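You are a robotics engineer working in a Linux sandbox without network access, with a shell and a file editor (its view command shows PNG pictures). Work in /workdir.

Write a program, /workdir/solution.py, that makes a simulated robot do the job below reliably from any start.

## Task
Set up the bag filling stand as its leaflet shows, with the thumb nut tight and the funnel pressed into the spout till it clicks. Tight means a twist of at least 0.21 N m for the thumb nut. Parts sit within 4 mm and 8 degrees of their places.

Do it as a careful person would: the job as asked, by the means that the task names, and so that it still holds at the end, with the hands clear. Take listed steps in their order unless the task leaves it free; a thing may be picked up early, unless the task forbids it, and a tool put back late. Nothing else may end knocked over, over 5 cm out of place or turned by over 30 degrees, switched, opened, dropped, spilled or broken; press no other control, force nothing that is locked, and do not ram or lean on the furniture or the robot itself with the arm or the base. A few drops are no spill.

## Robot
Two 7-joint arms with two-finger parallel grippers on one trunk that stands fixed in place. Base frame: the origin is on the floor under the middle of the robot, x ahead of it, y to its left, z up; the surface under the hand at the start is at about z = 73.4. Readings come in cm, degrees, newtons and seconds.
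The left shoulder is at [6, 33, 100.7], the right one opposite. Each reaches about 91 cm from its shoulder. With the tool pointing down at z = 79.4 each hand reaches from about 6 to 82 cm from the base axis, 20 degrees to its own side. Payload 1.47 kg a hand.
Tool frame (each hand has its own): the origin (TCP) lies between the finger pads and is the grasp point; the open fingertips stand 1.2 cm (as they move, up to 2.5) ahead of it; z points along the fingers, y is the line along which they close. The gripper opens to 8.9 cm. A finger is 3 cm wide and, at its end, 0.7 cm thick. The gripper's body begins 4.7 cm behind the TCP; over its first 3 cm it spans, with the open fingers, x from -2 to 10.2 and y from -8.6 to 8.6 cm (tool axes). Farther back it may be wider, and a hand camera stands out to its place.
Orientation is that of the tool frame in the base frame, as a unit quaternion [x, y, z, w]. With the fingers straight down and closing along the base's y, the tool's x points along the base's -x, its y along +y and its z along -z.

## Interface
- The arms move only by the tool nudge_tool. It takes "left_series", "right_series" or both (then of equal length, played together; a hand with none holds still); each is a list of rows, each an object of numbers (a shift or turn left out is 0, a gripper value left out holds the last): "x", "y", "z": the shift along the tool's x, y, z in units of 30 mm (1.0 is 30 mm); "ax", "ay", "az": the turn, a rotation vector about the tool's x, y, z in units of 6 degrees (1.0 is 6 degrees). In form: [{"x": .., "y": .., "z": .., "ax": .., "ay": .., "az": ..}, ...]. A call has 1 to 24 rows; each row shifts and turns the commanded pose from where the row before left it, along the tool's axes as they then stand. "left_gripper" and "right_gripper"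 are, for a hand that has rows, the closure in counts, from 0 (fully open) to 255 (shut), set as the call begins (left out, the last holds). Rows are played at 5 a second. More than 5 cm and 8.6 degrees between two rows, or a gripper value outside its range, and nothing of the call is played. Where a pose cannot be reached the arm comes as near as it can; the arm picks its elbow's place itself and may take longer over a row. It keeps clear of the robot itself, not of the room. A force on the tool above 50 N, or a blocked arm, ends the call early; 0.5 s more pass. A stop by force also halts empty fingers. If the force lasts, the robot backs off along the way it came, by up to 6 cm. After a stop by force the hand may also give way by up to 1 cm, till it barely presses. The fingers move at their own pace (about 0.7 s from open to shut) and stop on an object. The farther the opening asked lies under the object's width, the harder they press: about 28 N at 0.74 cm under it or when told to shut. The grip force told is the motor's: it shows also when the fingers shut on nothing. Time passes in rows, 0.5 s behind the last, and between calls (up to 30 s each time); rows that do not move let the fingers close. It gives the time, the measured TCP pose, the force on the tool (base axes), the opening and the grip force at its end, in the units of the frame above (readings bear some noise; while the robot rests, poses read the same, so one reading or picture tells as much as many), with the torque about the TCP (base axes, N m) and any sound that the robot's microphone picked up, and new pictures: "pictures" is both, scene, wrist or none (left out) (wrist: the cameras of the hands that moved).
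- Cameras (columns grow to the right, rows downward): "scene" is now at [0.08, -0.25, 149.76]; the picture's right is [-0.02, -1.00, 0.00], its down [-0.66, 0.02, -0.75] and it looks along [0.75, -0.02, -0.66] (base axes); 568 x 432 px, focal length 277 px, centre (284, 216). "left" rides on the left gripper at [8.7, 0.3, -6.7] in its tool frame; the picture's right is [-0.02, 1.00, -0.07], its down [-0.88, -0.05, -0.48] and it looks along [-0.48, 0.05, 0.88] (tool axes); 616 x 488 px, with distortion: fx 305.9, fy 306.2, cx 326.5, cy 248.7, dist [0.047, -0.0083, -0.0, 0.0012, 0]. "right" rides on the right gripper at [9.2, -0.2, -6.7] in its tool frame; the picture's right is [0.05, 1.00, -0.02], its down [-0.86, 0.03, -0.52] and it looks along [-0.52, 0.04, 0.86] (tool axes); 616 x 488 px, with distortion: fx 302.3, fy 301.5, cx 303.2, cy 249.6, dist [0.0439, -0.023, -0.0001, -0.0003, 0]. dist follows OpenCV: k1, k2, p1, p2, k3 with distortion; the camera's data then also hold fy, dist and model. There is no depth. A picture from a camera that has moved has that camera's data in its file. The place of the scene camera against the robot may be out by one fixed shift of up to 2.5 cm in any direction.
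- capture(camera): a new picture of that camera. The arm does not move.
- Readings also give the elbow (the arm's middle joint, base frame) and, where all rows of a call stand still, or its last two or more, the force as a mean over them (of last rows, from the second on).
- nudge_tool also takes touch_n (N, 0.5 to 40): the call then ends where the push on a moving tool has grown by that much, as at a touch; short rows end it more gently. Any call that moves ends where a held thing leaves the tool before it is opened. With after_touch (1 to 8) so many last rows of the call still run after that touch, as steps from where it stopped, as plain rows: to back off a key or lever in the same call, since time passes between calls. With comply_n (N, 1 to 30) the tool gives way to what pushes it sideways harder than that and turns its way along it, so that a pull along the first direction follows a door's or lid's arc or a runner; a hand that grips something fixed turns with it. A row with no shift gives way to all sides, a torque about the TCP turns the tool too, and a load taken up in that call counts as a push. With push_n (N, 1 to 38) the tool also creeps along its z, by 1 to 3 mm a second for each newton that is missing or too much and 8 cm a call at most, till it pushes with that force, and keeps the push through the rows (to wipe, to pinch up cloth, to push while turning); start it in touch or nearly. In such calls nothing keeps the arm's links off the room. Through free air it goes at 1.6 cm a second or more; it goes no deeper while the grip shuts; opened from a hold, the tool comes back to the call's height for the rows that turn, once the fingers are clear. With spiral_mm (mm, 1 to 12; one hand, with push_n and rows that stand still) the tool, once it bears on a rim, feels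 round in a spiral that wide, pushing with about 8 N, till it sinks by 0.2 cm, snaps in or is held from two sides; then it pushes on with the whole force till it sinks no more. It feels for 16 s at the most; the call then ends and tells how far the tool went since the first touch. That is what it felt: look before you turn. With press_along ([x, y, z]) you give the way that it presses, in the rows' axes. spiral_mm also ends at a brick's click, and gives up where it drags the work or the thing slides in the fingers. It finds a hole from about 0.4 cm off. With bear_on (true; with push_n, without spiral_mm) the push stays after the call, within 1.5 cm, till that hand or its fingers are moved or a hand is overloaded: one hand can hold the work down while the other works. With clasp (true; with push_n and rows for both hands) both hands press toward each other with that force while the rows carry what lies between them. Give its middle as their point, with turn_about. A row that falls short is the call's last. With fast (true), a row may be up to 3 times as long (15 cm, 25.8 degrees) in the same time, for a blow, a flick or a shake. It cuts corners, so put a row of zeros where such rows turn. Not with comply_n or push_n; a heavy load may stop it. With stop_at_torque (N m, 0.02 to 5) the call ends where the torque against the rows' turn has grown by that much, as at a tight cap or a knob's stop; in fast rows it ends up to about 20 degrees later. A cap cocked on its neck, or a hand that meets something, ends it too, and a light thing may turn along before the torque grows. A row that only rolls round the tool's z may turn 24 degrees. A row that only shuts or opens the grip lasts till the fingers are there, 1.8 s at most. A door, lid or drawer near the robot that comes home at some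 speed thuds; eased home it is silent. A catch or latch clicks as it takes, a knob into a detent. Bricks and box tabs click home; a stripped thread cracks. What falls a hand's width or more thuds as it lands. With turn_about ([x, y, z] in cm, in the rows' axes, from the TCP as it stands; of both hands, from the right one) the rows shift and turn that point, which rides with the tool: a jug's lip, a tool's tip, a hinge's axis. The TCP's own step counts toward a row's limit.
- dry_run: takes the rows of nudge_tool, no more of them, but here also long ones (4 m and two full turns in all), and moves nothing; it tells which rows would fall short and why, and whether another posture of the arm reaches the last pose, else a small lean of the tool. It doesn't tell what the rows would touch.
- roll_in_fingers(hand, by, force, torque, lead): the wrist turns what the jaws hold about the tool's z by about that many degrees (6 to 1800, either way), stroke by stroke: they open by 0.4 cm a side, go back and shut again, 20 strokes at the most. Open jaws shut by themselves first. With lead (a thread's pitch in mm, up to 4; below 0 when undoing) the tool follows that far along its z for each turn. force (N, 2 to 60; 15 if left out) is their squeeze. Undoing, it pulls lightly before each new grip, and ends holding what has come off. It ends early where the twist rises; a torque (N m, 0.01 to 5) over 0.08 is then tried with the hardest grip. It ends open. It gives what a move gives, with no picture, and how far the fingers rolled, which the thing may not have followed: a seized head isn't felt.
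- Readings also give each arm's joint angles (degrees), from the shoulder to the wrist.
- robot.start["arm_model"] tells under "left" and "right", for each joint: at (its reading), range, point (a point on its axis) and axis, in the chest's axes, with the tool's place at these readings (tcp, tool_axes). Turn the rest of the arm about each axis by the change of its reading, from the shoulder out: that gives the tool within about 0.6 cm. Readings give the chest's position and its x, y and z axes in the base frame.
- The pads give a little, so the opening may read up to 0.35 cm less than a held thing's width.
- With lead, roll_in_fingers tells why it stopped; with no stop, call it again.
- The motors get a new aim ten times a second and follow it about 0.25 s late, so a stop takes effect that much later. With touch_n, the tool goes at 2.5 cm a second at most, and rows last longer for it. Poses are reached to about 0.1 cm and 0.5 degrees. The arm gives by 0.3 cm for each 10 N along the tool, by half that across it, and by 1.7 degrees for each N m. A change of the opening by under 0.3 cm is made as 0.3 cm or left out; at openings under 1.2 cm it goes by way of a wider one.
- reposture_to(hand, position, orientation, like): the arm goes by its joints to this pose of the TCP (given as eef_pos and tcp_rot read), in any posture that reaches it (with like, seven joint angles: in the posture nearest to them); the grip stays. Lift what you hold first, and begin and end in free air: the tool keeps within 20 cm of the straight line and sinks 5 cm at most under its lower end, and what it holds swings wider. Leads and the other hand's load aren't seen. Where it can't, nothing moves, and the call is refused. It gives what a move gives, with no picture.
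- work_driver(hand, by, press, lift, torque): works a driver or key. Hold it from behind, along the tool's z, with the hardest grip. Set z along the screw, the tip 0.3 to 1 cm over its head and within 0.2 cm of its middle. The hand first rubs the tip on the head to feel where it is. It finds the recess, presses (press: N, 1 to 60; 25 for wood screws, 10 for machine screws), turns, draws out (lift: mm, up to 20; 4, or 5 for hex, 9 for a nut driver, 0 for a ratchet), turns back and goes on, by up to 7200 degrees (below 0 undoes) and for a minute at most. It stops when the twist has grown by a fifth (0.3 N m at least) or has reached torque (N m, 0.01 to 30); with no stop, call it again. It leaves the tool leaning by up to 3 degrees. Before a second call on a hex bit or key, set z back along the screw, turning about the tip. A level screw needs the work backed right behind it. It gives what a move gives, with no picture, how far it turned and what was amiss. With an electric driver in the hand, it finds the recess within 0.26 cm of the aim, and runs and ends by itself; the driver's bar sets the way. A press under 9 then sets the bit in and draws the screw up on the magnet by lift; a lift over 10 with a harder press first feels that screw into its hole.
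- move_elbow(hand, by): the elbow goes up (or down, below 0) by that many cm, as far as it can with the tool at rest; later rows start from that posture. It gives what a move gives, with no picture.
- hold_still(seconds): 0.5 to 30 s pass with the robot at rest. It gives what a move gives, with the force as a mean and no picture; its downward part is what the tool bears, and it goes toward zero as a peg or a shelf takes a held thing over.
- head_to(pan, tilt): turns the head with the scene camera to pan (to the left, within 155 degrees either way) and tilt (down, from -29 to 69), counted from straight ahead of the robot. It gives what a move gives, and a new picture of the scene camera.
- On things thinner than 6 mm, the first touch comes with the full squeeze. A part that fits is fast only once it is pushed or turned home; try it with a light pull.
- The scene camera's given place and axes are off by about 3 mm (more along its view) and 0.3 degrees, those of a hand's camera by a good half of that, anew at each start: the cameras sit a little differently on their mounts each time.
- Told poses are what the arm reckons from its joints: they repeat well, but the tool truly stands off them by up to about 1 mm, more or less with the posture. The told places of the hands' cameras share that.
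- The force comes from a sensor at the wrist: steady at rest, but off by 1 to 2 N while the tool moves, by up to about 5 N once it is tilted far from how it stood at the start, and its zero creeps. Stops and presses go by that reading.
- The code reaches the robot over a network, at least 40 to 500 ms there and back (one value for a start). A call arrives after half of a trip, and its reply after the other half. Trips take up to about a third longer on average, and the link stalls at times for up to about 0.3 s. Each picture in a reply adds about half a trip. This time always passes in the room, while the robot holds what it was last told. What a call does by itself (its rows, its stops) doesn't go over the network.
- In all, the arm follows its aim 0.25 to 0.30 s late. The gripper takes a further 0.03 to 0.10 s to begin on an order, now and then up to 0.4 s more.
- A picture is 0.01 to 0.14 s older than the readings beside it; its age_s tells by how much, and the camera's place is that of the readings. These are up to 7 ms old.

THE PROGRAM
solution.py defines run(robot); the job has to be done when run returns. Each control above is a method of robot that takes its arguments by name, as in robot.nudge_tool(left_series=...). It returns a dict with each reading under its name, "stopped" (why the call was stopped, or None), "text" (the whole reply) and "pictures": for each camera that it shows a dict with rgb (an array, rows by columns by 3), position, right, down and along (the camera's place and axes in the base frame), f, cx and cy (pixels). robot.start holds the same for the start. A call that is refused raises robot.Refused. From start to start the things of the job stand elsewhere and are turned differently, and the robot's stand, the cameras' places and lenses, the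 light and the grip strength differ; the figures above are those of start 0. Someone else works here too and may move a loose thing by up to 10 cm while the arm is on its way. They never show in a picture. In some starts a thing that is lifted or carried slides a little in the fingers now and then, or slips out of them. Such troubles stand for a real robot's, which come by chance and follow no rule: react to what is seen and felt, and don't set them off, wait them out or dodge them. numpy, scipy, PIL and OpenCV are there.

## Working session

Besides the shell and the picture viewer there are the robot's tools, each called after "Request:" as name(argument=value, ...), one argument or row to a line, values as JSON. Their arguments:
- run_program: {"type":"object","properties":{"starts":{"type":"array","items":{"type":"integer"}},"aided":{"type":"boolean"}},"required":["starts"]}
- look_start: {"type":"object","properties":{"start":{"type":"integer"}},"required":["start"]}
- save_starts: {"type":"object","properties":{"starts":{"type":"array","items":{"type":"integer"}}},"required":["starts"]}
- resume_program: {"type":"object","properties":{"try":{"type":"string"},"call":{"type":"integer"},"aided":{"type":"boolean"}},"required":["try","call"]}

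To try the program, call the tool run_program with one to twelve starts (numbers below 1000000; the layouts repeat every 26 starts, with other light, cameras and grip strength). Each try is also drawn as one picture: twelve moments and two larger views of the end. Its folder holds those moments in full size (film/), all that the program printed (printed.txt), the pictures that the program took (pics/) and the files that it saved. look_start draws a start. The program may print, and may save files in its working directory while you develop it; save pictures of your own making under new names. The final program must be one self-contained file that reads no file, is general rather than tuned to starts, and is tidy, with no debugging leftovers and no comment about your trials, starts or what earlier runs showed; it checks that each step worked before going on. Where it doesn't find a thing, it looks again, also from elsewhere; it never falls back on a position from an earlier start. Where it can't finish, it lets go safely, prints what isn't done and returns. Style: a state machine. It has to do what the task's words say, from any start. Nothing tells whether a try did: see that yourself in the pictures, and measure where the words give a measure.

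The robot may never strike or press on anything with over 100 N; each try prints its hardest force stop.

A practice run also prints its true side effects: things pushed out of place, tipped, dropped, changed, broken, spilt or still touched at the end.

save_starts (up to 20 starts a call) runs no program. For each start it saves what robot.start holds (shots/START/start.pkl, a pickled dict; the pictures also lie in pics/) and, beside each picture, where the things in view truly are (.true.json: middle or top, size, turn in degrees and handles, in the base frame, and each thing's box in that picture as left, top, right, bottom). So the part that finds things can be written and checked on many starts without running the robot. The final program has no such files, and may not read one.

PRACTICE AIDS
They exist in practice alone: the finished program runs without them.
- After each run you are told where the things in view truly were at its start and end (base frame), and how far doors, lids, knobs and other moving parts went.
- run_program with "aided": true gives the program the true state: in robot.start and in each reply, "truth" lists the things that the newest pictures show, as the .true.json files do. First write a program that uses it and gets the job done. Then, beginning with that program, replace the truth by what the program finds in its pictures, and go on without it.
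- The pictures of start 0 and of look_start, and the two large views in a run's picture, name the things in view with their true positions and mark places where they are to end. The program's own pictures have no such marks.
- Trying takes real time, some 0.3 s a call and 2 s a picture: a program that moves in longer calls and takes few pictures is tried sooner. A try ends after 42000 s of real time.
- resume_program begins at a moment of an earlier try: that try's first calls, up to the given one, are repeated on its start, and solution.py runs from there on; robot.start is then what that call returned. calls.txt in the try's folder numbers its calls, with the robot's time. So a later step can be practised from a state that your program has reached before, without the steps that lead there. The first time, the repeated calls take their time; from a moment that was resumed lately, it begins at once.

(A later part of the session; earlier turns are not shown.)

```bash
cd /workdir && cat src/d_kinematics.py src/e_vision.py
```

```text
# ----------------------------------------------------------------------------
# Arm kinematics
# ----------------------------------------------------------------------------

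class Arm:
    """One arm's chain of joints, in the base frame."""

    ROLL_LIMIT = 150
    EASY_POSTURE = np.array([0., 20, 0, 95, 0, 60, 0])

    def __init__(self, model, chest):
        self.rest = np.array(model['at'])
        self.limits = np.array(model['range'])
        self.points = apply(chest, model['point'])
        self.axes = unit(np.array(model['axis']) @ chest[:3, :3].T)
        tool_axes = Rotation.from_matrix(np.array(model['tool_axes']).T).as_matrix()
        self.tool = chest @ frame(tool_axes, model['tcp'])
        self.shoulder, elbow, wrist, flange = self.points[[0, 3, 4, 6]]
        self.length = np.linalg.norm(elbow - self.shoulder) + np.linalg.norm(wrist - elbow)
        wrist_in_tool = apply(inv(self.tool), wrist)
        self.wrist_back, self.wrist_aside = -wrist_in_tool[2], np.linalg.norm(wrist_in_tool[:2])
        self.roll_sign = np.sign(self.axes[6] @ self.tool[:3, 2])

    def forward(self, joints):
        """The tool's pose and its Jacobian (cm and degrees per degree)."""
        pose, axes, points = np.eye(4), [], []
        for axis, point, angle in zip(self.axes, self.points, joints - self.rest):
            axes.append(pose[:3, :3] @ axis)
            points.append(apply(pose, point))
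            pose = pose @ turn(axis * angle, point)
        pose = pose @ self.tool
        return pose, np.r_[np.radians(np.cross(axes, pose[:3, 3] - points)).T, np.transpose(axes)]

    def follow(self, joints, poses):
        """The joint angles that track the poses with the least joint motion."""
        track = []
        for goal in poses:
            for _ in range(2):
                pose, jacobian = self.forward(joints)
                error = np.r_[goal[:3, 3] - pose[:3, 3], turn_vector(goal @ inv(pose))]
                joints = joints + jacobian.T @ np.linalg.solve(jacobian @ jacobian.T + 1e-4 * np.eye(6), error)
            track.append(joints)
        return np.array(track)

    def shoulder_in_tool(self, poses):
        return np.einsum('...ij,...i->...j', poses[..., :3, :3], self.shoulder - poses[..., :3, 3])

    def slack(self, poses):
        """How much farther the wrist could stretch at these tool poses."""
        seen = self.shoulder_in_tool(poses)
        return self.length - np.hypot(seen[..., 2] + self.wrist_back,
                                      np.linalg.norm(seen[..., :2], axis=-1) - self.wrist_aside)

    def roll(self, poses):
        """About where the last joint stands at these tool poses, with the elbow up."""
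        inward = unit((self.shoulder - poses[..., :3, 3] + self.wrist_back * poses[..., :3, 2]) * [1, 1, 0])
        along = poses[..., :3, 2]
        inward = inward - (along - Z) * ((inward * along).sum(-1) / np.maximum(1 - along[..., 2], 1e-6))[..., None]
        seen = np.einsum('...ij,...i->...j', poses[..., :3, :3], -inward)
        return -self.roll_sign * np.degrees(np.arctan2(seen[..., 1], seen[..., 0]))

    def posture(self, pose):
        """An elbow-up posture near the given tool pose."""
        joints = self.EASY_POSTURE.copy()
        joints[0] = self.axes[0, 2] * heading(pose[:3, 3] - self.wrist_back * pose[:3, 2] - self.shoulder)
        joints[6] = self.roll(pose)
        return joints


# ----------------------------------------------------------------------------
# Pictures, and fitting shapes to their edges
# ----------------------------------------------------------------------------

LIGHT_RED_YELLOW = np.float32([[1 / 3, 1 / 3, 1 / 3], [1, -1, 0], [0.5, 0.5, -1]])
SLIDES = ((0, 0, 0), (0, .7, 0), (.6, .2, 0), (-.6, .2, 0), (0, .2, 12), (0, .2, -12), (0, .2, 25), (0, .2, -25))


def camera_pose(picture):
    axes = np.transpose([picture['right'], picture['down'], picture['along']])
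    return frame(Rotation.from_matrix(axes).as_matrix(), picture['position'])


def blur(image, sigma):
    return cv2.GaussianBlur(image, (0, 0), sigma)


def sample(image, pixels):
    """The image's values at a table of pixels; zero outside."""
    return cv2.remap(image, np.float32(pixels), None, cv2.INTER_LINEAR)


class View:
    """A hand camera's picture, freed of distortion and colour cast."""

    def __init__(self, hand, picture):
        self.hand, self.told = hand, camera_pose(picture)
        self.lens = np.array([[picture['f'], 0, picture['cx']],
                              [0, picture.get('fy', picture['f']), picture['cy']], [0, 0, 1]])
        self.size = picture['rgb'].shape[1::-1]
        source = cv2.initUndistortRectifyMap(self.lens, np.array(picture.get('dist', np.zeros(5)), float), None,
                                             self.lens, self.size, cv2.CV_32FC2)[0]
        rgb = cv2.remap(np.float32(picture['rgb']), source, None, cv2.INTER_CUBIC, borderMode=cv2.BORDER_REPLICATE)
        self.inside = np.uint8(((source > 2) & (source < np.array(self.size) - 3)).all(2))
        fingers = [apply(inv(hand.mount @ hand.correction), cuboid(*box)) for box in hand.boxes()[:8]]
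        self.fingers, self.clear = np.concatenate(fingers), self.inside.copy()
        for box in fingers:
            cv2.fillConvexPoly(self.clear, cv2.convexHull(np.int32(self.pixels(box).reshape(-1, 2))), 0)
        self.clear = cv2.erode(self.clear, np.ones((15, 15), np.uint8))
        rgb = np.maximum(rgb, 0) / np.maximum(np.median(rgb[self.clear > 0]), 10)
        rgb = rgb / self._cast(rgb)
        self.tones = np.log(rgb + 0.2) @ LIGHT_RED_YELLOW.T
        opposed = rgb @ LIGHT_RED_YELLOW.T
        smooth = np.dstack([blur(opposed[..., 0], 0.6), 0.8 * blur(opposed[..., 1:], 1.0)])
        gain = (self.inside / 32 / (blur(opposed[..., 0], 5) + 0.2))[..., None]
        dx, dy = gain * cv2.Scharr(smooth, -1, 1, 0), gain * cv2.Scharr(smooth, -1, 0, 1)
        self.tensor = np.float32(np.dstack([(dx * dx).sum(2), (dx * dy).sum(2), (dy * dy).sum(2)]))
        self.grain = np.sqrt(np.median((self.tensor[..., 0] + self.tensor[..., 2])[self.clear > 0]))

    def _cast(self, rgb):
        """The commonest tint, which is the table's."""
        tints = np.log(blur(rgb, 2)[::4, ::4][self.clear[::4, ::4] > 0] + 0.02)
        tints -= tints.mean(1, keepdims=True)
        dull = np.linalg.norm(tints, axis=1)
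        return np.exp(np.median(tints[dull <= max(0.3, np.percentile(dull, 10))], axis=0))

    @property
    def pose(self):
        return self.told @ self.hand.correction

    def pixels(self, points):
        """Where points given in the camera's frame show."""
        return points[..., :2] / np.maximum(points[..., 2:], 0.5) * self.lens.diagonal()[:2] + self.lens[:2, 2]

    def shows(self, points, screens):
        """Which of the points, in the camera's frame, are in the picture and behind neither a finger nor a screen."""
        pixels = self.pixels(points)
        shown = (points[:, 2] > 2) & ((pixels > 14) & (pixels < np.array(self.size) - 15)).all(1)
        shown[shown] = ~hidden(points[shown], np.concatenate([self.fingers, apply(inv(self.pose), screens)]))
        return shown

    def edges_of(self, shape, placement):
        """A placed shape's edge points: their indices, places, and normals and lengths in the picture."""
        index = shape.edges_seen_from(inv(placement)[:3, 3])
        points = apply(placement, shape.edge_points[index])
        ways = 100 * (self.pixels(points + 0.01 * shape.edge_ways[index] @ placement[:3, :3].T) - self.pixels(points))
        return index, points, unit(ways[:, ::-1] * [1, -1]), np.linalg.norm(ways, axis=1) * shape.edge_lengths[index]

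    def contrast(self, normals, pixels=None):
        """How strongly an edge with that normal shows at each pixel, in units of a just visible one."""
        xx, xy, yy = np.moveaxis(self.tensor if pixels is None else sample(self.tensor, pixels), -1, 0)
        x, y = np.moveaxis(normals, -1, 0)
        across = np.maximum(xx * x * x + 2 * xy * x * y + yy * y * y, 0)
        lengthwise = np.maximum(xx + yy - across, 0)
        return np.maximum(np.sqrt(across) - np.sqrt(lengthwise), 0) / np.hypot(0.008, 1.5 * self.grain)

    def edge_maps(self):
        """For eight normals: how much better an edge with that normal shows nearby than one across it."""
        maps = []
        for angle in np.arange(8) * np.pi / 8:
            contrast = np.float32(self.contrast(np.float32([np.cos(angle), np.sin(angle)])) * self.clear)
            maps.append(blur(cv2.dilate(contrast ** 2 / (contrast ** 2 + 1), np.ones((3, 3))), 1.0))
        return np.float16(maps - 0.7 * np.roll(maps, 4, axis=0))

    def paint(self, name):
        """Where the picture has that part's colour."""
        hue, stray, _ = PAINT[name]
        light, red, yellow = np.moveaxis(blur(self.tones, 0.7), -1, 0)
        if hue is None:
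            return np.float32((np.hypot(red, yellow) < 0.3) & (light < (-0.1 if name == SLEEVE else np.inf)))
        return np.float32((np.hypot(red, yellow) > 0.2) & (abs(wrap(np.degrees(np.arctan2(yellow, red)) - hue)) < stray))


class Outline:
    """The visible edge points of a placed shape, each with the picture's edges that lie across from it."""

    def __init__(self, view, shape, placement, screens, reach):
        index, points, normals, lengths = view.edges_of(shape, placement)
        shown = view.shows(points, screens)
        self.share, self.index = shown.mean(), index[shown]
        self.points, self.pixels = shape.edge_points[self.index], view.pixels(points[shown])
        self.normals, self.weights = normals[shown], np.minimum(lengths[shown], 8)
        steps = np.arange(-np.ceil(reach) - 1, np.ceil(reach) + 2)
        profile = np.zeros((0, len(steps)))
        if shown.any():
            profile = view.contrast(self.normals[:, None], self.pixels[:, None] + steps[:, None] * self.normals[:, None])
        before, here, after = profile[:, :-2], profile[:, 1:-1], profile[:, 2:]
        peak = (here > before) & (here >= after)
        self.offsets = steps[1:-1] + peak * (after - before) / np.maximum(4 * here - 2 * (before + after), 1e-9)
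        self.strengths = peak * here ** 2 / (here ** 2 + 1)

    def match(self, moved, tolerance):
        """For each point, moved by so many pixels: the offset of the likely edge, and how well it shows."""
        likely = self.strengths * np.exp(-0.5 * ((self.offsets - np.reshape(moved, (-1, 1))) / tolerance) ** 2)
        return (likely ** 2 * self.offsets).sum(1) / ((likely ** 2).sum(1) + 1e-12), likely.max(1)


def adjust(sightings, place, spread, tolerances):
    """Finds the parameters, each of about its spread, at which place() lays the shapes on the pictures' edges.

    A sighting is a view, a shape and the quads that may screen it; place() gives the shapes in the cameras' frames.
    """
    spread = np.asarray(spread, float)
    state, eye = np.zeros(len(spread)), np.eye(len(spread))
    for tolerance in tolerances:
        placements = np.array(place(state * spread))
        slopes = np.array([place((state + 1e-3 * step) * spread) for step in eye]) - placements
        outlines, jacobians = [], []
        for (view, shape, screens), placement, slope in zip(sightings, placements, slopes.swapaxes(0, 1)):
            outline = Outline(view, shape, placement, screens, 3 * tolerance)
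            moved = [view.pixels(apply(placement + change, outline.points)) - outline.pixels for change in slope]
            outlines.append(outline)
            jacobians.append(1e3 * (np.array(moved) * outline.normals).sum(2).T)
        step = np.zeros(len(spread))
        for _ in range(5):
            stiffness, pull = eye.copy(), -state
            for outline, jacobian in zip(outlines, jacobians):
                offsets, support = outline.match(jacobian @ step, tolerance)
                weighted = jacobian.T * (outline.weights * support / (25 * tolerance ** 2))
                stiffness, pull = stiffness + weighted @ jacobian, pull + weighted @ offsets
            step = np.linalg.solve(stiffness, pull)
        state = state + step
    return state * spread


def refine(part, pose, views, screens, spread, tolerances):
    """The pose near the given one that fits the views best; spread is for shifts along and turns about x, y, z."""
    hub, to_cameras = apply(pose, part.hub), inv(np.array([view.pose for view in views]))
    change = adjust([(view, part.shape, screens) for view in views],
                    lambda change: to_cameras @ twist(change, hub) @ pose, spread, tolerances)
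    return twist(change, hub) @ pose


def likeness(part, pose, views, screens):
    """From 0 to 1: how well the views show the part's edges and colour at that pose."""
    seen, found, painted, around = [], [], [], []
    for view in views:
        placement = inv(view.pose) @ pose
        outline = Outline(view, part.shape, placement, screens, 4)
        skin = apply(placement, part.shape.skin[::1 + len(part.shape.skin) // 200])
        skin = skin[view.shows(skin, np.concatenate([screens, apply(pose, part.shape.quads)]))]
        if outline.share < 0.2 or not len(skin):
            continue
        tolerance = np.hypot(0.9, 0.04 * view.lens[0, 0] / np.linalg.norm(apply(placement, part.hub)))
        alike = (outline.normals @ outline.normals.T) ** 8 @ outline.weights / outline.weights.sum()
        seen.append(outline.share)
        found.append(np.average(outline.match(0, tolerance)[1], weights=outline.weights / (alike + 0.05)))
        hull = cv2.convexHull(np.float32(view.pixels(apply(placement, part.shape.corners))))[:, 0]
        halo, paint = hull + 5 * unit(hull - hull.mean(0)), view.paint(part.name)
        painted.extend(sample(paint, view.pixels(skin)[None])[0])
        around.extend(sample(paint, halo[None])[0] * (PAINT[part.name][0] is not None))
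    if not seen:
        return 0.0
    share, due = np.mean(painted), PAINT[part.name][2]
    colour = np.clip(min(share / (0.6 * due), 2 - (share - due) / 0.3, 1.1 - np.mean(around) / due), 0, 1)
    return float(np.dot(seen, found) / (sum(seen) + 0.1) * colour)


def fit_held(part, grip, views):
    """The likeness and the pose in the tool's frame of a held part, which may have slid or swung between the pads."""
    tool, screens = views[-1].told @ inv(views[-1].hand.mount), np.zeros((0, 4, 3))
    to_cameras, pads = inv(np.array([view.hand.mount @ view.hand.correction for view in views])), 1.7 * Z

    def fit(guess, spread, tolerances, doubt):
        change = adjust([(view, part.shape, screens) for view in views],
                        lambda change: to_cameras @ twist(change, pads) @ guess, spread, tolerances)
        fitted = twist(change, pads) @ guess
        return likeness(part, tool @ fitted, views[-1:], screens) - doubt, fitted

    fits = [fit(grip, (.1, .03, .06, 1, 1.5, 1), (6, 4, 2.5, 1.5, 1), 0)]
    fits += [fit(twist((x, 0, z, 0, angle, 0), pads) @ grip, (.4, .04, .4, 1.5, 8, 1.5), (12, 8, 5, 3, 2, 1.2), 0.04)
             for x, z, angle in SLIDES]
    return max(fits, key=lambda entry: entry[0])


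def proposals(part, rest, view, spots):
    """The few poses, with the part lying in that way on one of the spots, that suit the view's edges best."""
    to_camera = inv(view.pose)
    hubs = apply(to_camera, spots + apply(rest, part.hub))
    size = 0.5 * min(part.shape.radius, 5) * view.lens[0, 0] / max(view.pose[2, 3] - spots[0, 2], 10)
    hints = np.dstack([view.paint(part.name) / PAINT[part.name][2], 2 * np.float32(view.edge_maps).max(0)])
    likely = (sample(blur(hints * view.clear[..., None], size), view.pixels(hubs)[None])[0] > 0.25).all(1)
    spots = spots[likely & (hubs[:, 2] > 5)]
    tiles = np.unique(spots[:, :2] // 6, axis=0, return_inverse=True)[1].ravel()
    yaws = [0] if part.round and abs(rest[2, 2]) > 0.99 else range(0, 360, 12)
    found = []
    for tile, yaw in itertools.product(set(tiles), yaws):
        members = spots[tiles == tile]
        pose = shift(members.mean(0)) @ turn(Z * yaw) @ rest
        index, points, normals, lengths = view.edges_of(part.shape, to_camera @ pose)
        chosen = np.searchsorted(np.cumsum(lengths), (np.arange(80) + 0.5) / 80 * lengths.sum())
        offsets = members - members.mean(0)
        pixels = view.pixels(points[chosen] + (offsets @ to_camera[:3, :3].T)[:, None])
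        columns, rows = np.moveaxis(np.clip(np.rint(pixels), 0, np.array(view.size) - 1).astype(int), -1, 0)
        bins = np.rint(np.arctan2(normals[chosen, 1], normals[chosen, 0]) * 8 / np.pi).astype(int) % 8
        scores = view.edge_maps[bins, rows, columns].mean(1, dtype=float)
        found.append((scores.max(), shift(offsets[scores.argmax()]) @ pose))
    return distinct(part, found, 3)


def distinct(part, scored_poses, count):
    """The best of the scored poses, leaving out those that nearly repeat a better one."""
    kept = []
    marks = part.hub + np.array([0 * Z, 3 * Z] + ([] if part.round else [4 * X]))
    for score, pose in sorted(scored_poses, key=lambda entry: -entry[0]):
        if len(kept) < count and all(np.abs(apply(pose - other, marks)).max() > 1.5 for _, other in kept):
            kept.append((score, pose))
    return kept


def stereo_points(view, others, table):
    """Points of the things that stand on the table, from sweeping a level plane through the views."""
    def detail(picture):
        fine = blur(picture.tones, 0.8) - blur(picture.tones, 3)
        fine[..., 1:] *= 0.4
        energy = np.sqrt(blur((fine ** 2).sum(2), 3))
        return fine / (energy + 0.02)[..., None], energy

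    (reference, energy), details = detail(view), [detail(other)[0] for other in others]
    rays = view.pose[:3, :3] @ inv(view.lens)
    drops = 1 / np.linspace(1 / (view.pose[2, 3] - table + 2), 1 / 14, 100)
    costs = np.empty((len(drops), *energy[::2, ::2].shape), np.float32)
    for cost, drop in zip(costs, drops):
        total, count = 0.25, 0.5
        for other, fine in zip(others, details):
            baseline = view.pose[:3, 3] - other.pose[:3, 3]
            mapping = other.lens @ other.pose[:3, :3].T @ (np.eye(3) - np.outer(baseline, Z) / drop) @ rays
            warped, clear = (cv2.warpPerspective(image, mapping, view.size, flags=cv2.INTER_LINEAR | cv2.WARP_INVERSE_MAP)
                             for image in (fine, other.clear))
            difference = cv2.transform(cv2.absdiff(warped, reference) ** 2, np.ones((1, 3)))
            total = total + (cv2.blur(difference, (11, 11)) * clear)[::2, ::2]
            count = count + clear[::2, ::2]
        cost[:] = total / count
    best, least = costs.argmin(0), costs.min(0)
    costs[abs(np.arange(len(drops), dtype=np.int8)[:, None, None] - np.int8(best)) < 4] = np.inf
    sure = (least < 0.22) & (costs.min(0) > 1.6 * least) & ((energy > 0.02) & (view.clear > 0))[::2, ::2]
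    sure &= (view.tensor[::2, ::2, [0, 2]].sum(2) > (0.01 + 2 * view.grain) ** 2) & (best < len(drops) - 1)
    rows, columns = np.nonzero(sure)
    ways = np.c_[2 * columns, 2 * rows, np.ones(len(rows))] @ rays.T
    points = view.pose[:3, 3] - ways / ways[:, 2:] * drops[best[sure], None]
    points = points[(points[:, 2] > table + 0.7) & (ways[:, 2] < -0.3)]
    return points[cKDTree(points).query_ball_point(points, 1.5, return_length=True) >= 8]
```

```bash
cd /workdir && cat src/f_hand.py src/g_planner.py
```

```text
# ----------------------------------------------------------------------------
# Moving a hand
# ----------------------------------------------------------------------------

class Setback(Exception):
    """A step did not go as meant; the state machine decides how to go on."""


GIVE = np.array([0.025, 0.025, 0.04])
FINGERS_DOWN = frame(np.diag([1., -1, -1]))


def tool_pose(position, yaw, lean=(0, 0, 0)):
    """Fingers down with the camera toward yaw, then leant by a level rotation vector."""
    return shift(position) @ turn(lean) @ turn(Z * yaw) @ FINGERS_DOWN


def yaw_and_lean(pose):
    lean = swing(-Z, pose[:3, 2])
    return heading((turn(-lean) @ pose)[:3, 0]), lean


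def between(start, goal, step=4.0, extra_turns=0):
    """Poses from just after start to goal, near enough to each other to be rows."""
    (yaw, lean), (end_yaw, end_lean) = yaw_and_lean(start), yaw_and_lean(goal)
    way, spin, tip = goal[:3, 3] - start[:3, 3], wrap(end_yaw - yaw) + 360 * extra_turns, end_lean - lean
    count = int(max(np.linalg.norm(way) / step, (abs(spin) + np.linalg.norm(tip)) / 8.2)) + 1
    return [tool_pose(start[:3, 3] + t * way, yaw + t * spin, lean + t * tip)
            for t in np.arange(1, count + 1) / count]


class Link:
    """The robot's controls, with the newest readings."""

    def __init__(self, robot):
        self.robot, self.readings = robot, robot.start

    def call(self, control, **arguments):
        try:
            reply = getattr(self.robot, control)(**arguments)
        except self.robot.Refused as refusal:
            raise Setback(f'{control} was refused: {refusal}') from refusal
        if 'left_eef_pos' in reply:
            self.readings = reply
        return reply


class Hand:
    """One arm with its gripper and camera."""

    def __init__(self, link, side):
        self.link, self.side = link, side
        start = link.robot.start
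        chest = frame(np.transpose(start['chest axes']), start['chest position'])
        self.arm = Arm(start['arm_model'][side], chest)
        picture = start['pictures'].get(side) or link.call('capture', camera=side)['pictures'][side]
        self.mount = inv(self.pose) @ camera_pose(picture)
        self.correction, self.zero = np.eye(4), np.zeros(6)
        outward = np.sign(self.arm.shoulder[1])
        self.parking = tool_pose(self.arm.shoulder + (28, 24 * outward, 4), 0)

    def reading(self, name):
        return np.array(self.link.readings[f'{self.side}_{name}'], float)

    @property
    def pose(self):
        return frame(Rotation.from_quat(self.reading('tcp_rot')).as_matrix(), self.reading('eef_pos'))

    @property
    def opening(self):
        return float(self.reading('width'))

    def boxes(self, opening=None):
        return gripper_boxes(self.opening if opening is None else opening, self.mount[:3, 3])

    def rows(self, poses):
        steps = [inv(a) @ b for a, b in zip([self.pose, *poses], poses)]
        return [dict(zip(('x', 'y', 'z', 'ax', 'ay', 'az'), np.r_[step[:3, 3] / 3, turn_vector(step) / 6].tolist()))
                for step in steps]

    def play(self, poses, opening=None, **options):
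        """Runs through the poses and gives the last reply; ends at the first stop."""
        rows = self.rows(poses)
        if opening is not None:
            options[f'{self.side}_gripper'] = int(np.clip(round(255 * (1 - opening / FULL_OPENING)), 0, 255))
        for first in range(0, len(rows), 24):
            reply = self.link.call('nudge_tool', **{f'{self.side}_series': rows[first:first + 24]}, **options)
            if reply['stopped']:
                break
        return reply

    def move(self, goal, step=4.0, **options):
        return self.play(between(self.pose, goal, step), **options)

    def settle(self, goal, tolerance=0.05):
        """Goes to a nearby goal and takes up what the joints' friction left over."""
        for _ in range(3):
            error = inv(self.pose) @ goal
            if max(np.linalg.norm(error[:3, 3]), np.linalg.norm(turn_vector(error)) / 8) > tolerance:
                self.move(goal, 1.0)

    def look(self):
        return View(self, self.link.call('capture', camera=self.side)['pictures'][self.side])

    def camera_at(self, eye, yaw, lean):
        """The tool pose of that yaw and lean which puts the camera at the eye."""
        pose = tool_pose((0, 0, 0), yaw, lean)
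        return shift(eye - apply(pose, self.mount[:3, 3])) @ pose

    def looking_at(self, point, distance, yaw, lean):
        sight = (tool_pose((0, 0, 0), yaw, lean) @ self.mount)[:3, :3] @ unit((0, -0.1, 1))
        return self.camera_at(point - distance * sight, yaw, lean)

    def tare(self):
        self.zero = np.r_[self.reading('ft_force'), self.reading('wrist_torque')]

    @property
    def force(self):
        return self.reading('ft_force') - self.zero[:3]

    def torque_about(self, point):
        return self.reading('wrist_torque') - self.zero[3:] + np.cross(self.pose[:3, 3] - point, self.force) / 100

    def relax(self):
        """Gives way until the tool presses on nothing."""
        for _ in range(6):
            if np.linalg.norm(self.force) > 2:
                self.move(shift(GIVE * self.force) @ self.pose)

    def holds_something(self):
        return self.opening > 0.25 and self.reading('grip_force') > 8

    def set_opening(self, opening):
        return self.play([self.pose], opening)

    def can_follow(self, poses, margin=8):
        track = self.arm.follow(self.reading('joint angles'), [self.pose, *poses])
        spare = np.minimum(track - self.arm.limits[:, 0], self.arm.limits[:, 1] - track)
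        return bool((spare >= np.minimum(margin, spare[0] - 2)).all() and np.abs(np.diff(track, axis=0)).max() < 45)

    def within_reach(self, pose, slack=1.0):
        """The pose, drawn toward the shoulder as far as it takes to reach it."""
        inward = unit((self.arm.shoulder - pose[:3, 3]) * [1, 1, 0])
        for _ in range(4):
            pose = shift(inward * max(0, slack - self.arm.slack(pose))) @ pose
        return pose


# ----------------------------------------------------------------------------
# Free space: ways to travel, to take a part and to put it down
# ----------------------------------------------------------------------------

BACK_OFF = 5.0


class Space:
    """The table and the points above it that a hand and its load must keep off."""

    def __init__(self, table, points):
        self.table, self.points, self.tree = table, points, cKDTree(points)

    def gap(self, pose, boxes, load=None):
        """The least distance of the gripper and its load (points in the tool's frame) from things."""
        near = self.points[self.tree.query_ball_point(apply(pose, -13 * Z), 28)]
        gap = gap_to_boxes(apply(inv(pose), near), boxes)
        if load is not None:
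            load = apply(pose, load)
            gap = min(gap, self.tree.query(load, distance_upper_bound=4)[0].min(), load[:, 2].min() - self.table)
        return gap

    def over_table(self, pose, boxes):
        """Whether the fingers are off the table and the rest of the hand well off it."""
        heights = pose[2, 3] + (boxes * pose[2, :3]).min(1).sum(1) - self.table
        return heights[[0, 1, 4, 5]].min() > 0.1 and np.delete(heights, [0, 1, 4, 5]).min() > 1.0

    def route(self, hand, goal, load=None, opening=None):
        """The lowest way up, across and down to the goal that is free and within the joints' ranges."""
        start, boxes = hand.pose, hand.boxes(max(hand.opening, opening or 0))
        ends = [min(1.5, self.gap(pose, boxes, load) - 0.4) for pose in (start, goal)]
        slack = min(1.5, hand.arm.slack(start), hand.arm.slack(goal))
        for height, turns in itertools.product(self.table + np.arange(6, 46, 3), (0, 1, -1)):
            over = [shift(Z * max(0, height - pose[2, 3])) @ pose for pose in (start, goal)]
            legs = [between(start, over[0], 3.2), between(*over, 3.8, turns), between(over[1], goal, 3.2)]
            if len(legs[1]) > 55:
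                continue
            legs = [[hand.within_reach(pose, slack) for pose in leg] for leg in legs]
            needs = [ends[0]] * len(legs[0]) + [2.0] * len(legs[1]) + [ends[1]] * len(legs[2])
            path = sum(legs, [])
            if all(self.gap(pose, boxes, load) >= need for pose, need in zip(path, needs)) and hand.can_follow(path):
                return path
        return None

    def best_pose(self, hand, poses, opening, rise=0.0, extra=0.0, least_gap=0.15):
        """The cost and index of the best of the tool poses, each to be left backward and reached from above."""
        arm, boxes = hand.arm, hand.boxes(opening)
        variants = np.array([poses, poses @ shift(-BACK_OFF * Z), shift(rise * Z) @ poses])
        slack, roll = arm.slack(variants), np.abs(arm.roll(variants)).max(0)
        lean = np.degrees(np.arccos(np.clip(-poses[:, 2, 2], -1, 1)))
        costs = (extra + (lean / 35) ** 2 + (roll / 160) ** 4 + np.maximum(0, 1 - slack.min(0) / 5) ** 2 * 3
                 + np.maximum(0, slack.max(0) - 32) / 8)
        costs[(slack.min(0) < 1.0) | (slack.max(0) > 44) | (roll > arm.ROLL_LIMIT) | (lean > 62)] = np.inf
        best = np.inf, None
        for index in np.argsort(costs):
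            if costs[index] >= best[0]:
                break
            if not self.over_table(poses[index], boxes):
                continue
            swept = boxes - np.array([BACK_OFF * Z, 0 * Z])
            gap = self.gap(poses[index], swept)
            cost = costs[index] + 4 * max(0, 1 - gap / 3) ** 2
            if gap > least_gap and cost < best[0]:
                best = cost, index
        return best
```

```bash
cd /workdir && cat src/h_world.py
```

```text
# ----------------------------------------------------------------------------
# What is where
# ----------------------------------------------------------------------------

TABLE_ABOUT = 73.4
RECOGNISED = 0.4
NO_POINTS = np.zeros((0, 3))


def thinned(points, spacing):
    return points[np.unique(np.floor(points / spacing), axis=0, return_index=True)[1]]


def leaning_panels(points, table):
    """Points all over the leaflets that lean back behind the work, of which stereo sees only some print."""
    def leans_back(normal):
        return (abs(abs(normal[..., 2]) - 0.37) < 0.2) & (normal[..., 0] * np.sign(normal[..., 2]) < -0.7)

    random, panels = np.random.default_rng(0), [NO_POINTS]
    while len(points) > 50:
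        a, b, c = points[random.integers(len(points), size=(3, 6000))]
        normals = unit(np.cross(b - a, c - a))
        leaning = leans_back(normals)
        near = abs(normals[leaning] @ points.T - (normals * a).sum(1)[leaning, None]) < 0.5
        if near.sum(1).max(initial=0) < 70:
            break
        on = points[near[near.sum(1).argmax()]]
        middle, normal = on.mean(0), np.linalg.svd(on - on.mean(0), full_matrices=False)[2][2]
        level = unit(np.cross(normal, Z))
        rising = np.cross(level, normal) / np.cross(level, normal)[2]
        span = np.sort((on - middle) @ level)
        span = max(np.split(span, np.flatnonzero(np.diff(span) > 9) + 1), key=len)
        aside, behind = (points - middle) @ level, (middle - points) @ normal * np.sign(normal[2])
        abreast = (aside > span[0] - 1) & (aside < span[-1] + 1)
        if leans_back(normal) and np.ptp(on[:, 2]) > 3 and (abreast & (abs(behind - 5) < 3)).sum() < len(span) / 8:
            panels.append([middle + u * level + (table + height - middle[2]) * rising
                           for u in np.arange(span[0] - 1, span[-1] + 1.5) for height in range(26)])
        points = points[(abs(behind) > 1.5) | ~abreast]
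    return np.concatenate(panels)


class World:
    """The table, the stand as far as it is built, the loose parts and the other things."""

    def __init__(self):
        self.table, self.scale = TABLE_ABOUT, 1.0
        self.parts = {name: Part(name, self.scale) for name in PIECES}
        self.fitted, self.clutter = [BASE], NO_POINTS

    def missing(self):
        return [part for part in self.parts.values() if not part.found]

    def others(self, *parts):
        return [other for other in self.parts.values() if other.found and other not in parts]

    def screens(self, part):
        return np.concatenate([np.zeros((0, 4, 3))] + [apply(p.pose, p.shape.quads) for p in self.others(part)])

    def space(self, *without):
        return Space(self.table, np.concatenate([self.clutter] + [part.skin() for part in self.others(*without)]))

    def seat(self, part):
        return self.parts[part.host].pose @ part.seat

    def put(self, part, pose):
        """Notes where a part is; what is fitted to the base goes with it."""
        if part.name == BASE and part.pose is not None:
            for name in self.fitted[1:]:
                self.parts[name].pose = pose @ inv(part.pose) @ self.parts[name].pose
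        part.pose, part.found = pose, True

    def rest(self, part, pose, views, screens):
        """The likeness and pose of the part near that pose: flat on the table, unless it clearly lies otherwise."""
        free = refine(part, pose, views, screens, (.7, .7, .7, 6, 6, 6), (6, 4, 2.5, 1.5, 1))
        flat = part.grounded(part.nearest_rest(pose)[1], self.table)
        flat = refine(part, flat, views, screens, (.7, .7, 0, 0, 0, 6), (6, 4, 2.5, 1.5, 1))
        on_table = likeness(part, flat, views, screens), flat
        if part.name == BASE or apply(free, part.shape.corners)[:, 2].min() < self.table - 0.4:
            return on_table
        return max(on_table, (likeness(part, free, views, screens) - 0.08, free), key=lambda entry: entry[0])

    def candidates(self, part, views, key_views, middle, radius):
        """Poses at which the part may lie within that radius of the middle, at about the table's height."""
        steps = np.arange(-radius, radius, 0.6)
        spots = np.array([(middle[0] + x, middle[1] + y, self.table)
                          for x in steps for y in steps if x * x + y * y < radius ** 2])
        for rest in part.rests:
            for _, pose in distinct(part, sum((proposals(part, rest, view, spots) for view in key_views), []), 4):
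                yield refine(part, pose, views, self.screens(part), (1, 1, .7, 0, 0, 8), (5, 3, 2, 1.2))

    def locate(self, part, views, key_views, middle, radius):
        """Looks for the part in the views and tells whether it is there."""
        screens, clutter = self.screens(part), cKDTree(self.clutter)
        scored = [(likeness(part, pose, views, screens), pose)
                  for pose in self.candidates(part, views, key_views, middle, radius)
                  if (clutter.query(apply(pose, part.shape.skin))[0] < 0.8).mean() < 0.3]
        scored = distinct(part, scored, 2)
        if self.parts[BASE].pose is not None:
            scored = distinct(part, [self.rest(part, pose, views, screens) for _, pose in scored], 1)
        if scored and scored[0][0] > RECOGNISED:
            self.put(part, scored[0][1])
        return part.found

    def track(self, part, views):
        """Brings a loose part's pose up to date from close views, or marks it as missing."""
        score, pose = self.rest(part, part.pose, views, self.screens(part))
        part.found = False
        if score > RECOGNISED + 0.1 or not self.locate(part, views, views[-1:], part.place(), 13) and score > RECOGNISED:
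            self.put(part, pose)
        return part.found

    def track_stand(self, views):
        """Brings the stand's pose up to date from close views, or marks it as missing."""
        base, parts = self.parts[BASE], [self.parts[name] for name in self.fitted]
        sightings = [(view, part.shape, self.screens(part)) for part in parts for view in views]
        change = adjust(sightings, lambda change: [inv(view.pose) @ twist(change, base.place()) @ part.pose
                                                   for part in parts for view in views],
                        (.4, .4, 0, 0, 0, 2), (6, 4, 2.5, 1.5, 1))
        self.put(base, twist(change, base.place()) @ base.pose)
        base.found = max(likeness(part, part.pose, views, self.screens(part)) for part in parts) > RECOGNISED
        return base.found

    def track_nut(self, views):
        """Brings up to date how far down the stud the nut is, and how it is turned."""
        self.track_stand(views)
        nut, post = self.parts[NUT], self.parts[BASE].pose[:3, 3]
        upright = shift((post - nut.place()) * [1, 1, 0]) @ nut.nearest_rest(nut.pose)[1]
        nut.pose = refine(nut, upright, views, self.screens(nut), (.03, .03, .2, 0, 0, 8), (6, 4, 2.5, 1.5, 1))

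    def nut_gap(self):
        return self.parts[NUT].place()[2] - self.table - self.scale * (ARM_TOP + NUT_HEIGHT / 2)

    def calibrate(self, hands, views):
        """Adjusts the cameras' mounts, the table's height, the parts' size and their places all together."""
        parts = self.others()

        def unpack(change):
            sized = np.diag([1 + change[0]] * 3 + [1])
            mounts = {hand: twist(change[2 + 6 * i:8 + 6 * i]) for i, hand in enumerate(hands)}
            poses = [twist((x, y, change[1], 0, 0, yaw), part.place()) @ part.grounded(part.pose, self.table)
                     for part, (x, y, yaw) in zip(parts, change[14:].reshape(-1, 3))]
            return sized, mounts, poses

        def place(change):
            sized, mounts, poses = unpack(change)
            to_cameras = inv(np.array([view.told @ mounts[view.hand] for view in views]))
            return np.concatenate([to_cameras @ pose @ sized for pose in poses])

        change = adjust([(view, part.shape, self.screens(part)) for part in parts for view in views], place,
                        [.03, 1] + [.2, .2, .3, .3, .3, .3] * 2 + [.4, .4, 2] * len(parts), (5, 3, 2, 1.5, 1, .8))
        _, mounts, poses = unpack(change)
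        self.scale, self.table = self.scale * (1 + change[0]), self.table + change[1]
        self.parts = {name: Part(name, self.scale) for name in PIECES}
        for hand in hands:
            hand.correction = mounts[hand]
        for part, pose in zip(parts, poses):
            self.put(self.parts[part.name], pose)

    def map_clutter(self, points):
        """Keeps the stereo points that belong to no part, as columns that reach down to the table."""
        points = thinned(points[points[:, 2] > self.table + 1], 0.6)
        for part in self.others():
            skin = part.skin()
            points = points[(cKDTree(skin[:, :2]).query(points[:, :2])[0] > 1.3) | (points[:, 2] > skin[:, 2].max() + 2)]
        points = points[cKDTree(points).query_ball_point(points, 2.0, return_length=True) >= 7]
        columns = np.concatenate([points - drop * Z for drop in range(30)])
        self.clutter = np.r_[thinned(columns[columns[:, 2] > self.table], 0.7), leaning_panels(points, self.table)]


# ----------------------------------------------------------------------------
# Choosing the hand and the hold
# ----------------------------------------------------------------------------

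JAW_ROOM = 2.0
AWKWARD = 9.0

Plan = collections.namedtuple('Plan', 'cost hand hold take target')
Stroke = collections.namedtuple('Stroke', 'hand hold first sweep')


def free_spot(world, part):
    """A roomy spot on the table before the stand that both hands reach."""
    base, things = world.parts[BASE].place(), cKDTree(world.space(part).points[:, :2])
    spots = base[:2] + np.array(list(itertools.product(range(-24, 1, 2), range(-26, 27, 2))))
    spots = spots[spots[:, 0] > 38]
    costs = np.maximum(0, 13 - things.query(spots)[0]) + np.linalg.norm(spots - (46, 0.5 * base[1]), axis=1) / 6
    return np.r_[spots[costs.argmin()], world.table]


def table_targets(world, part, worst_rest):
    """Poses in which the part may be put down on the table, and what it costs to go on from each."""
    spot = shift(free_spot(world, part))
    targets = [np.concatenate([spot @ turn(Z * yaw) @ rest @ part.symmetries
                               for yaw in (range(0, 360, 15) if index or not part.round else [0])])
               for index, rest in enumerate(part.rests[:worst_rest + 1])]
    return np.concatenate(targets), np.repeat(AWKWARD * np.arange(len(targets)), [len(poses) for poses in targets])


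def plan_transfer(world, hands, part):
    """How to take the part to its seat or, where that is awkward, first to a better place on the table."""
    space, seats = world.space(part), world.seat(part) @ part.symmetries

    @functools.cache
    def taking(hand, index):
        poses = part.pose @ part.symmetries @ part.holds[index].pose
        cost, best = space.best_pose(hand, poses, part.holds[index].width + JAW_ROOM, 3)
        return cost, poses[best]

    def best_plan(targets, extra, rise, limit):
        best = Plan(limit, None, None, None, None)
        for (index, hold), hand in itertools.product(enumerate(part.holds), hands):
            if hold.cost < best.cost and (hold.fits or targets is not seats):
                cost, take = taking(hand, index)
                if hold.cost + cost < best.cost:
                    more, target = space.best_pose(hand, targets @ hold.pose, hold.width + 1.5, rise, extra)
                    if hold.cost + cost + more < best.cost:
                        best = Plan(hold.cost + cost + more, hand, hold, take, None if targets is seats else targets[target])
        return best

    plan = best_plan(seats, 0, part.entry + HOVER, np.inf)
    rest = part.nearest_rest(part.pose)[0]
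    well_placed = rest == 0 and np.linalg.norm((part.place() - free_spot(world, part))[:2]) < 4
    if plan.cost > AWKWARD and not well_placed:
        staged = best_plan(*table_targets(world, part, min(rest, 1)), 3, plan.cost - 3)
        plan = staged if staged.hand else plan
    if not plan.hand:
        raise Setback(f'neither hand can take the {part.name} as it lies')
    return plan


def plan_stroke(world, hands):
    """The hand, hold and starting pose with which the nut can be turned farthest in one go."""
    nut, options = world.parts[NUT], []
    space = world.space(nut)
    seat = shift((nut.place()[2] - apply(world.seat(nut), nut.hub)[2]) * Z) @ world.seat(nut)
    for hand, hold in itertools.product(hands, nut.holds):
        poses = np.array([seat @ turn(-Z * angle) @ hold.pose for angle in range(0, 360, 12)])
        boxes = hand.boxes(hold.width + JAW_ROOM)
        free = ((hand.arm.slack(poses) > 1.5) & (hand.arm.slack(poses @ shift(-BACK_OFF * Z)) > 0.7)
                & (abs(hand.arm.roll(poses)) < 140) & [space.gap(pose, boxes) > 0.1 for pose in poses])
        for first in range(len(poses)):
            sweep = 12 * np.argmin(np.r_[np.roll(free, -first), False]) - 48
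            options.append((sweep - 20 * hold.cost, Stroke(hand, hold, turn(-18 * Z, seat[:3, 3]) @ poses[first], sweep)))
    stroke = max(options, key=lambda option: option[0])[1]
    if stroke.sweep < 24:
        raise Setback('neither hand has room to turn the thumb nut')
    return stroke
```

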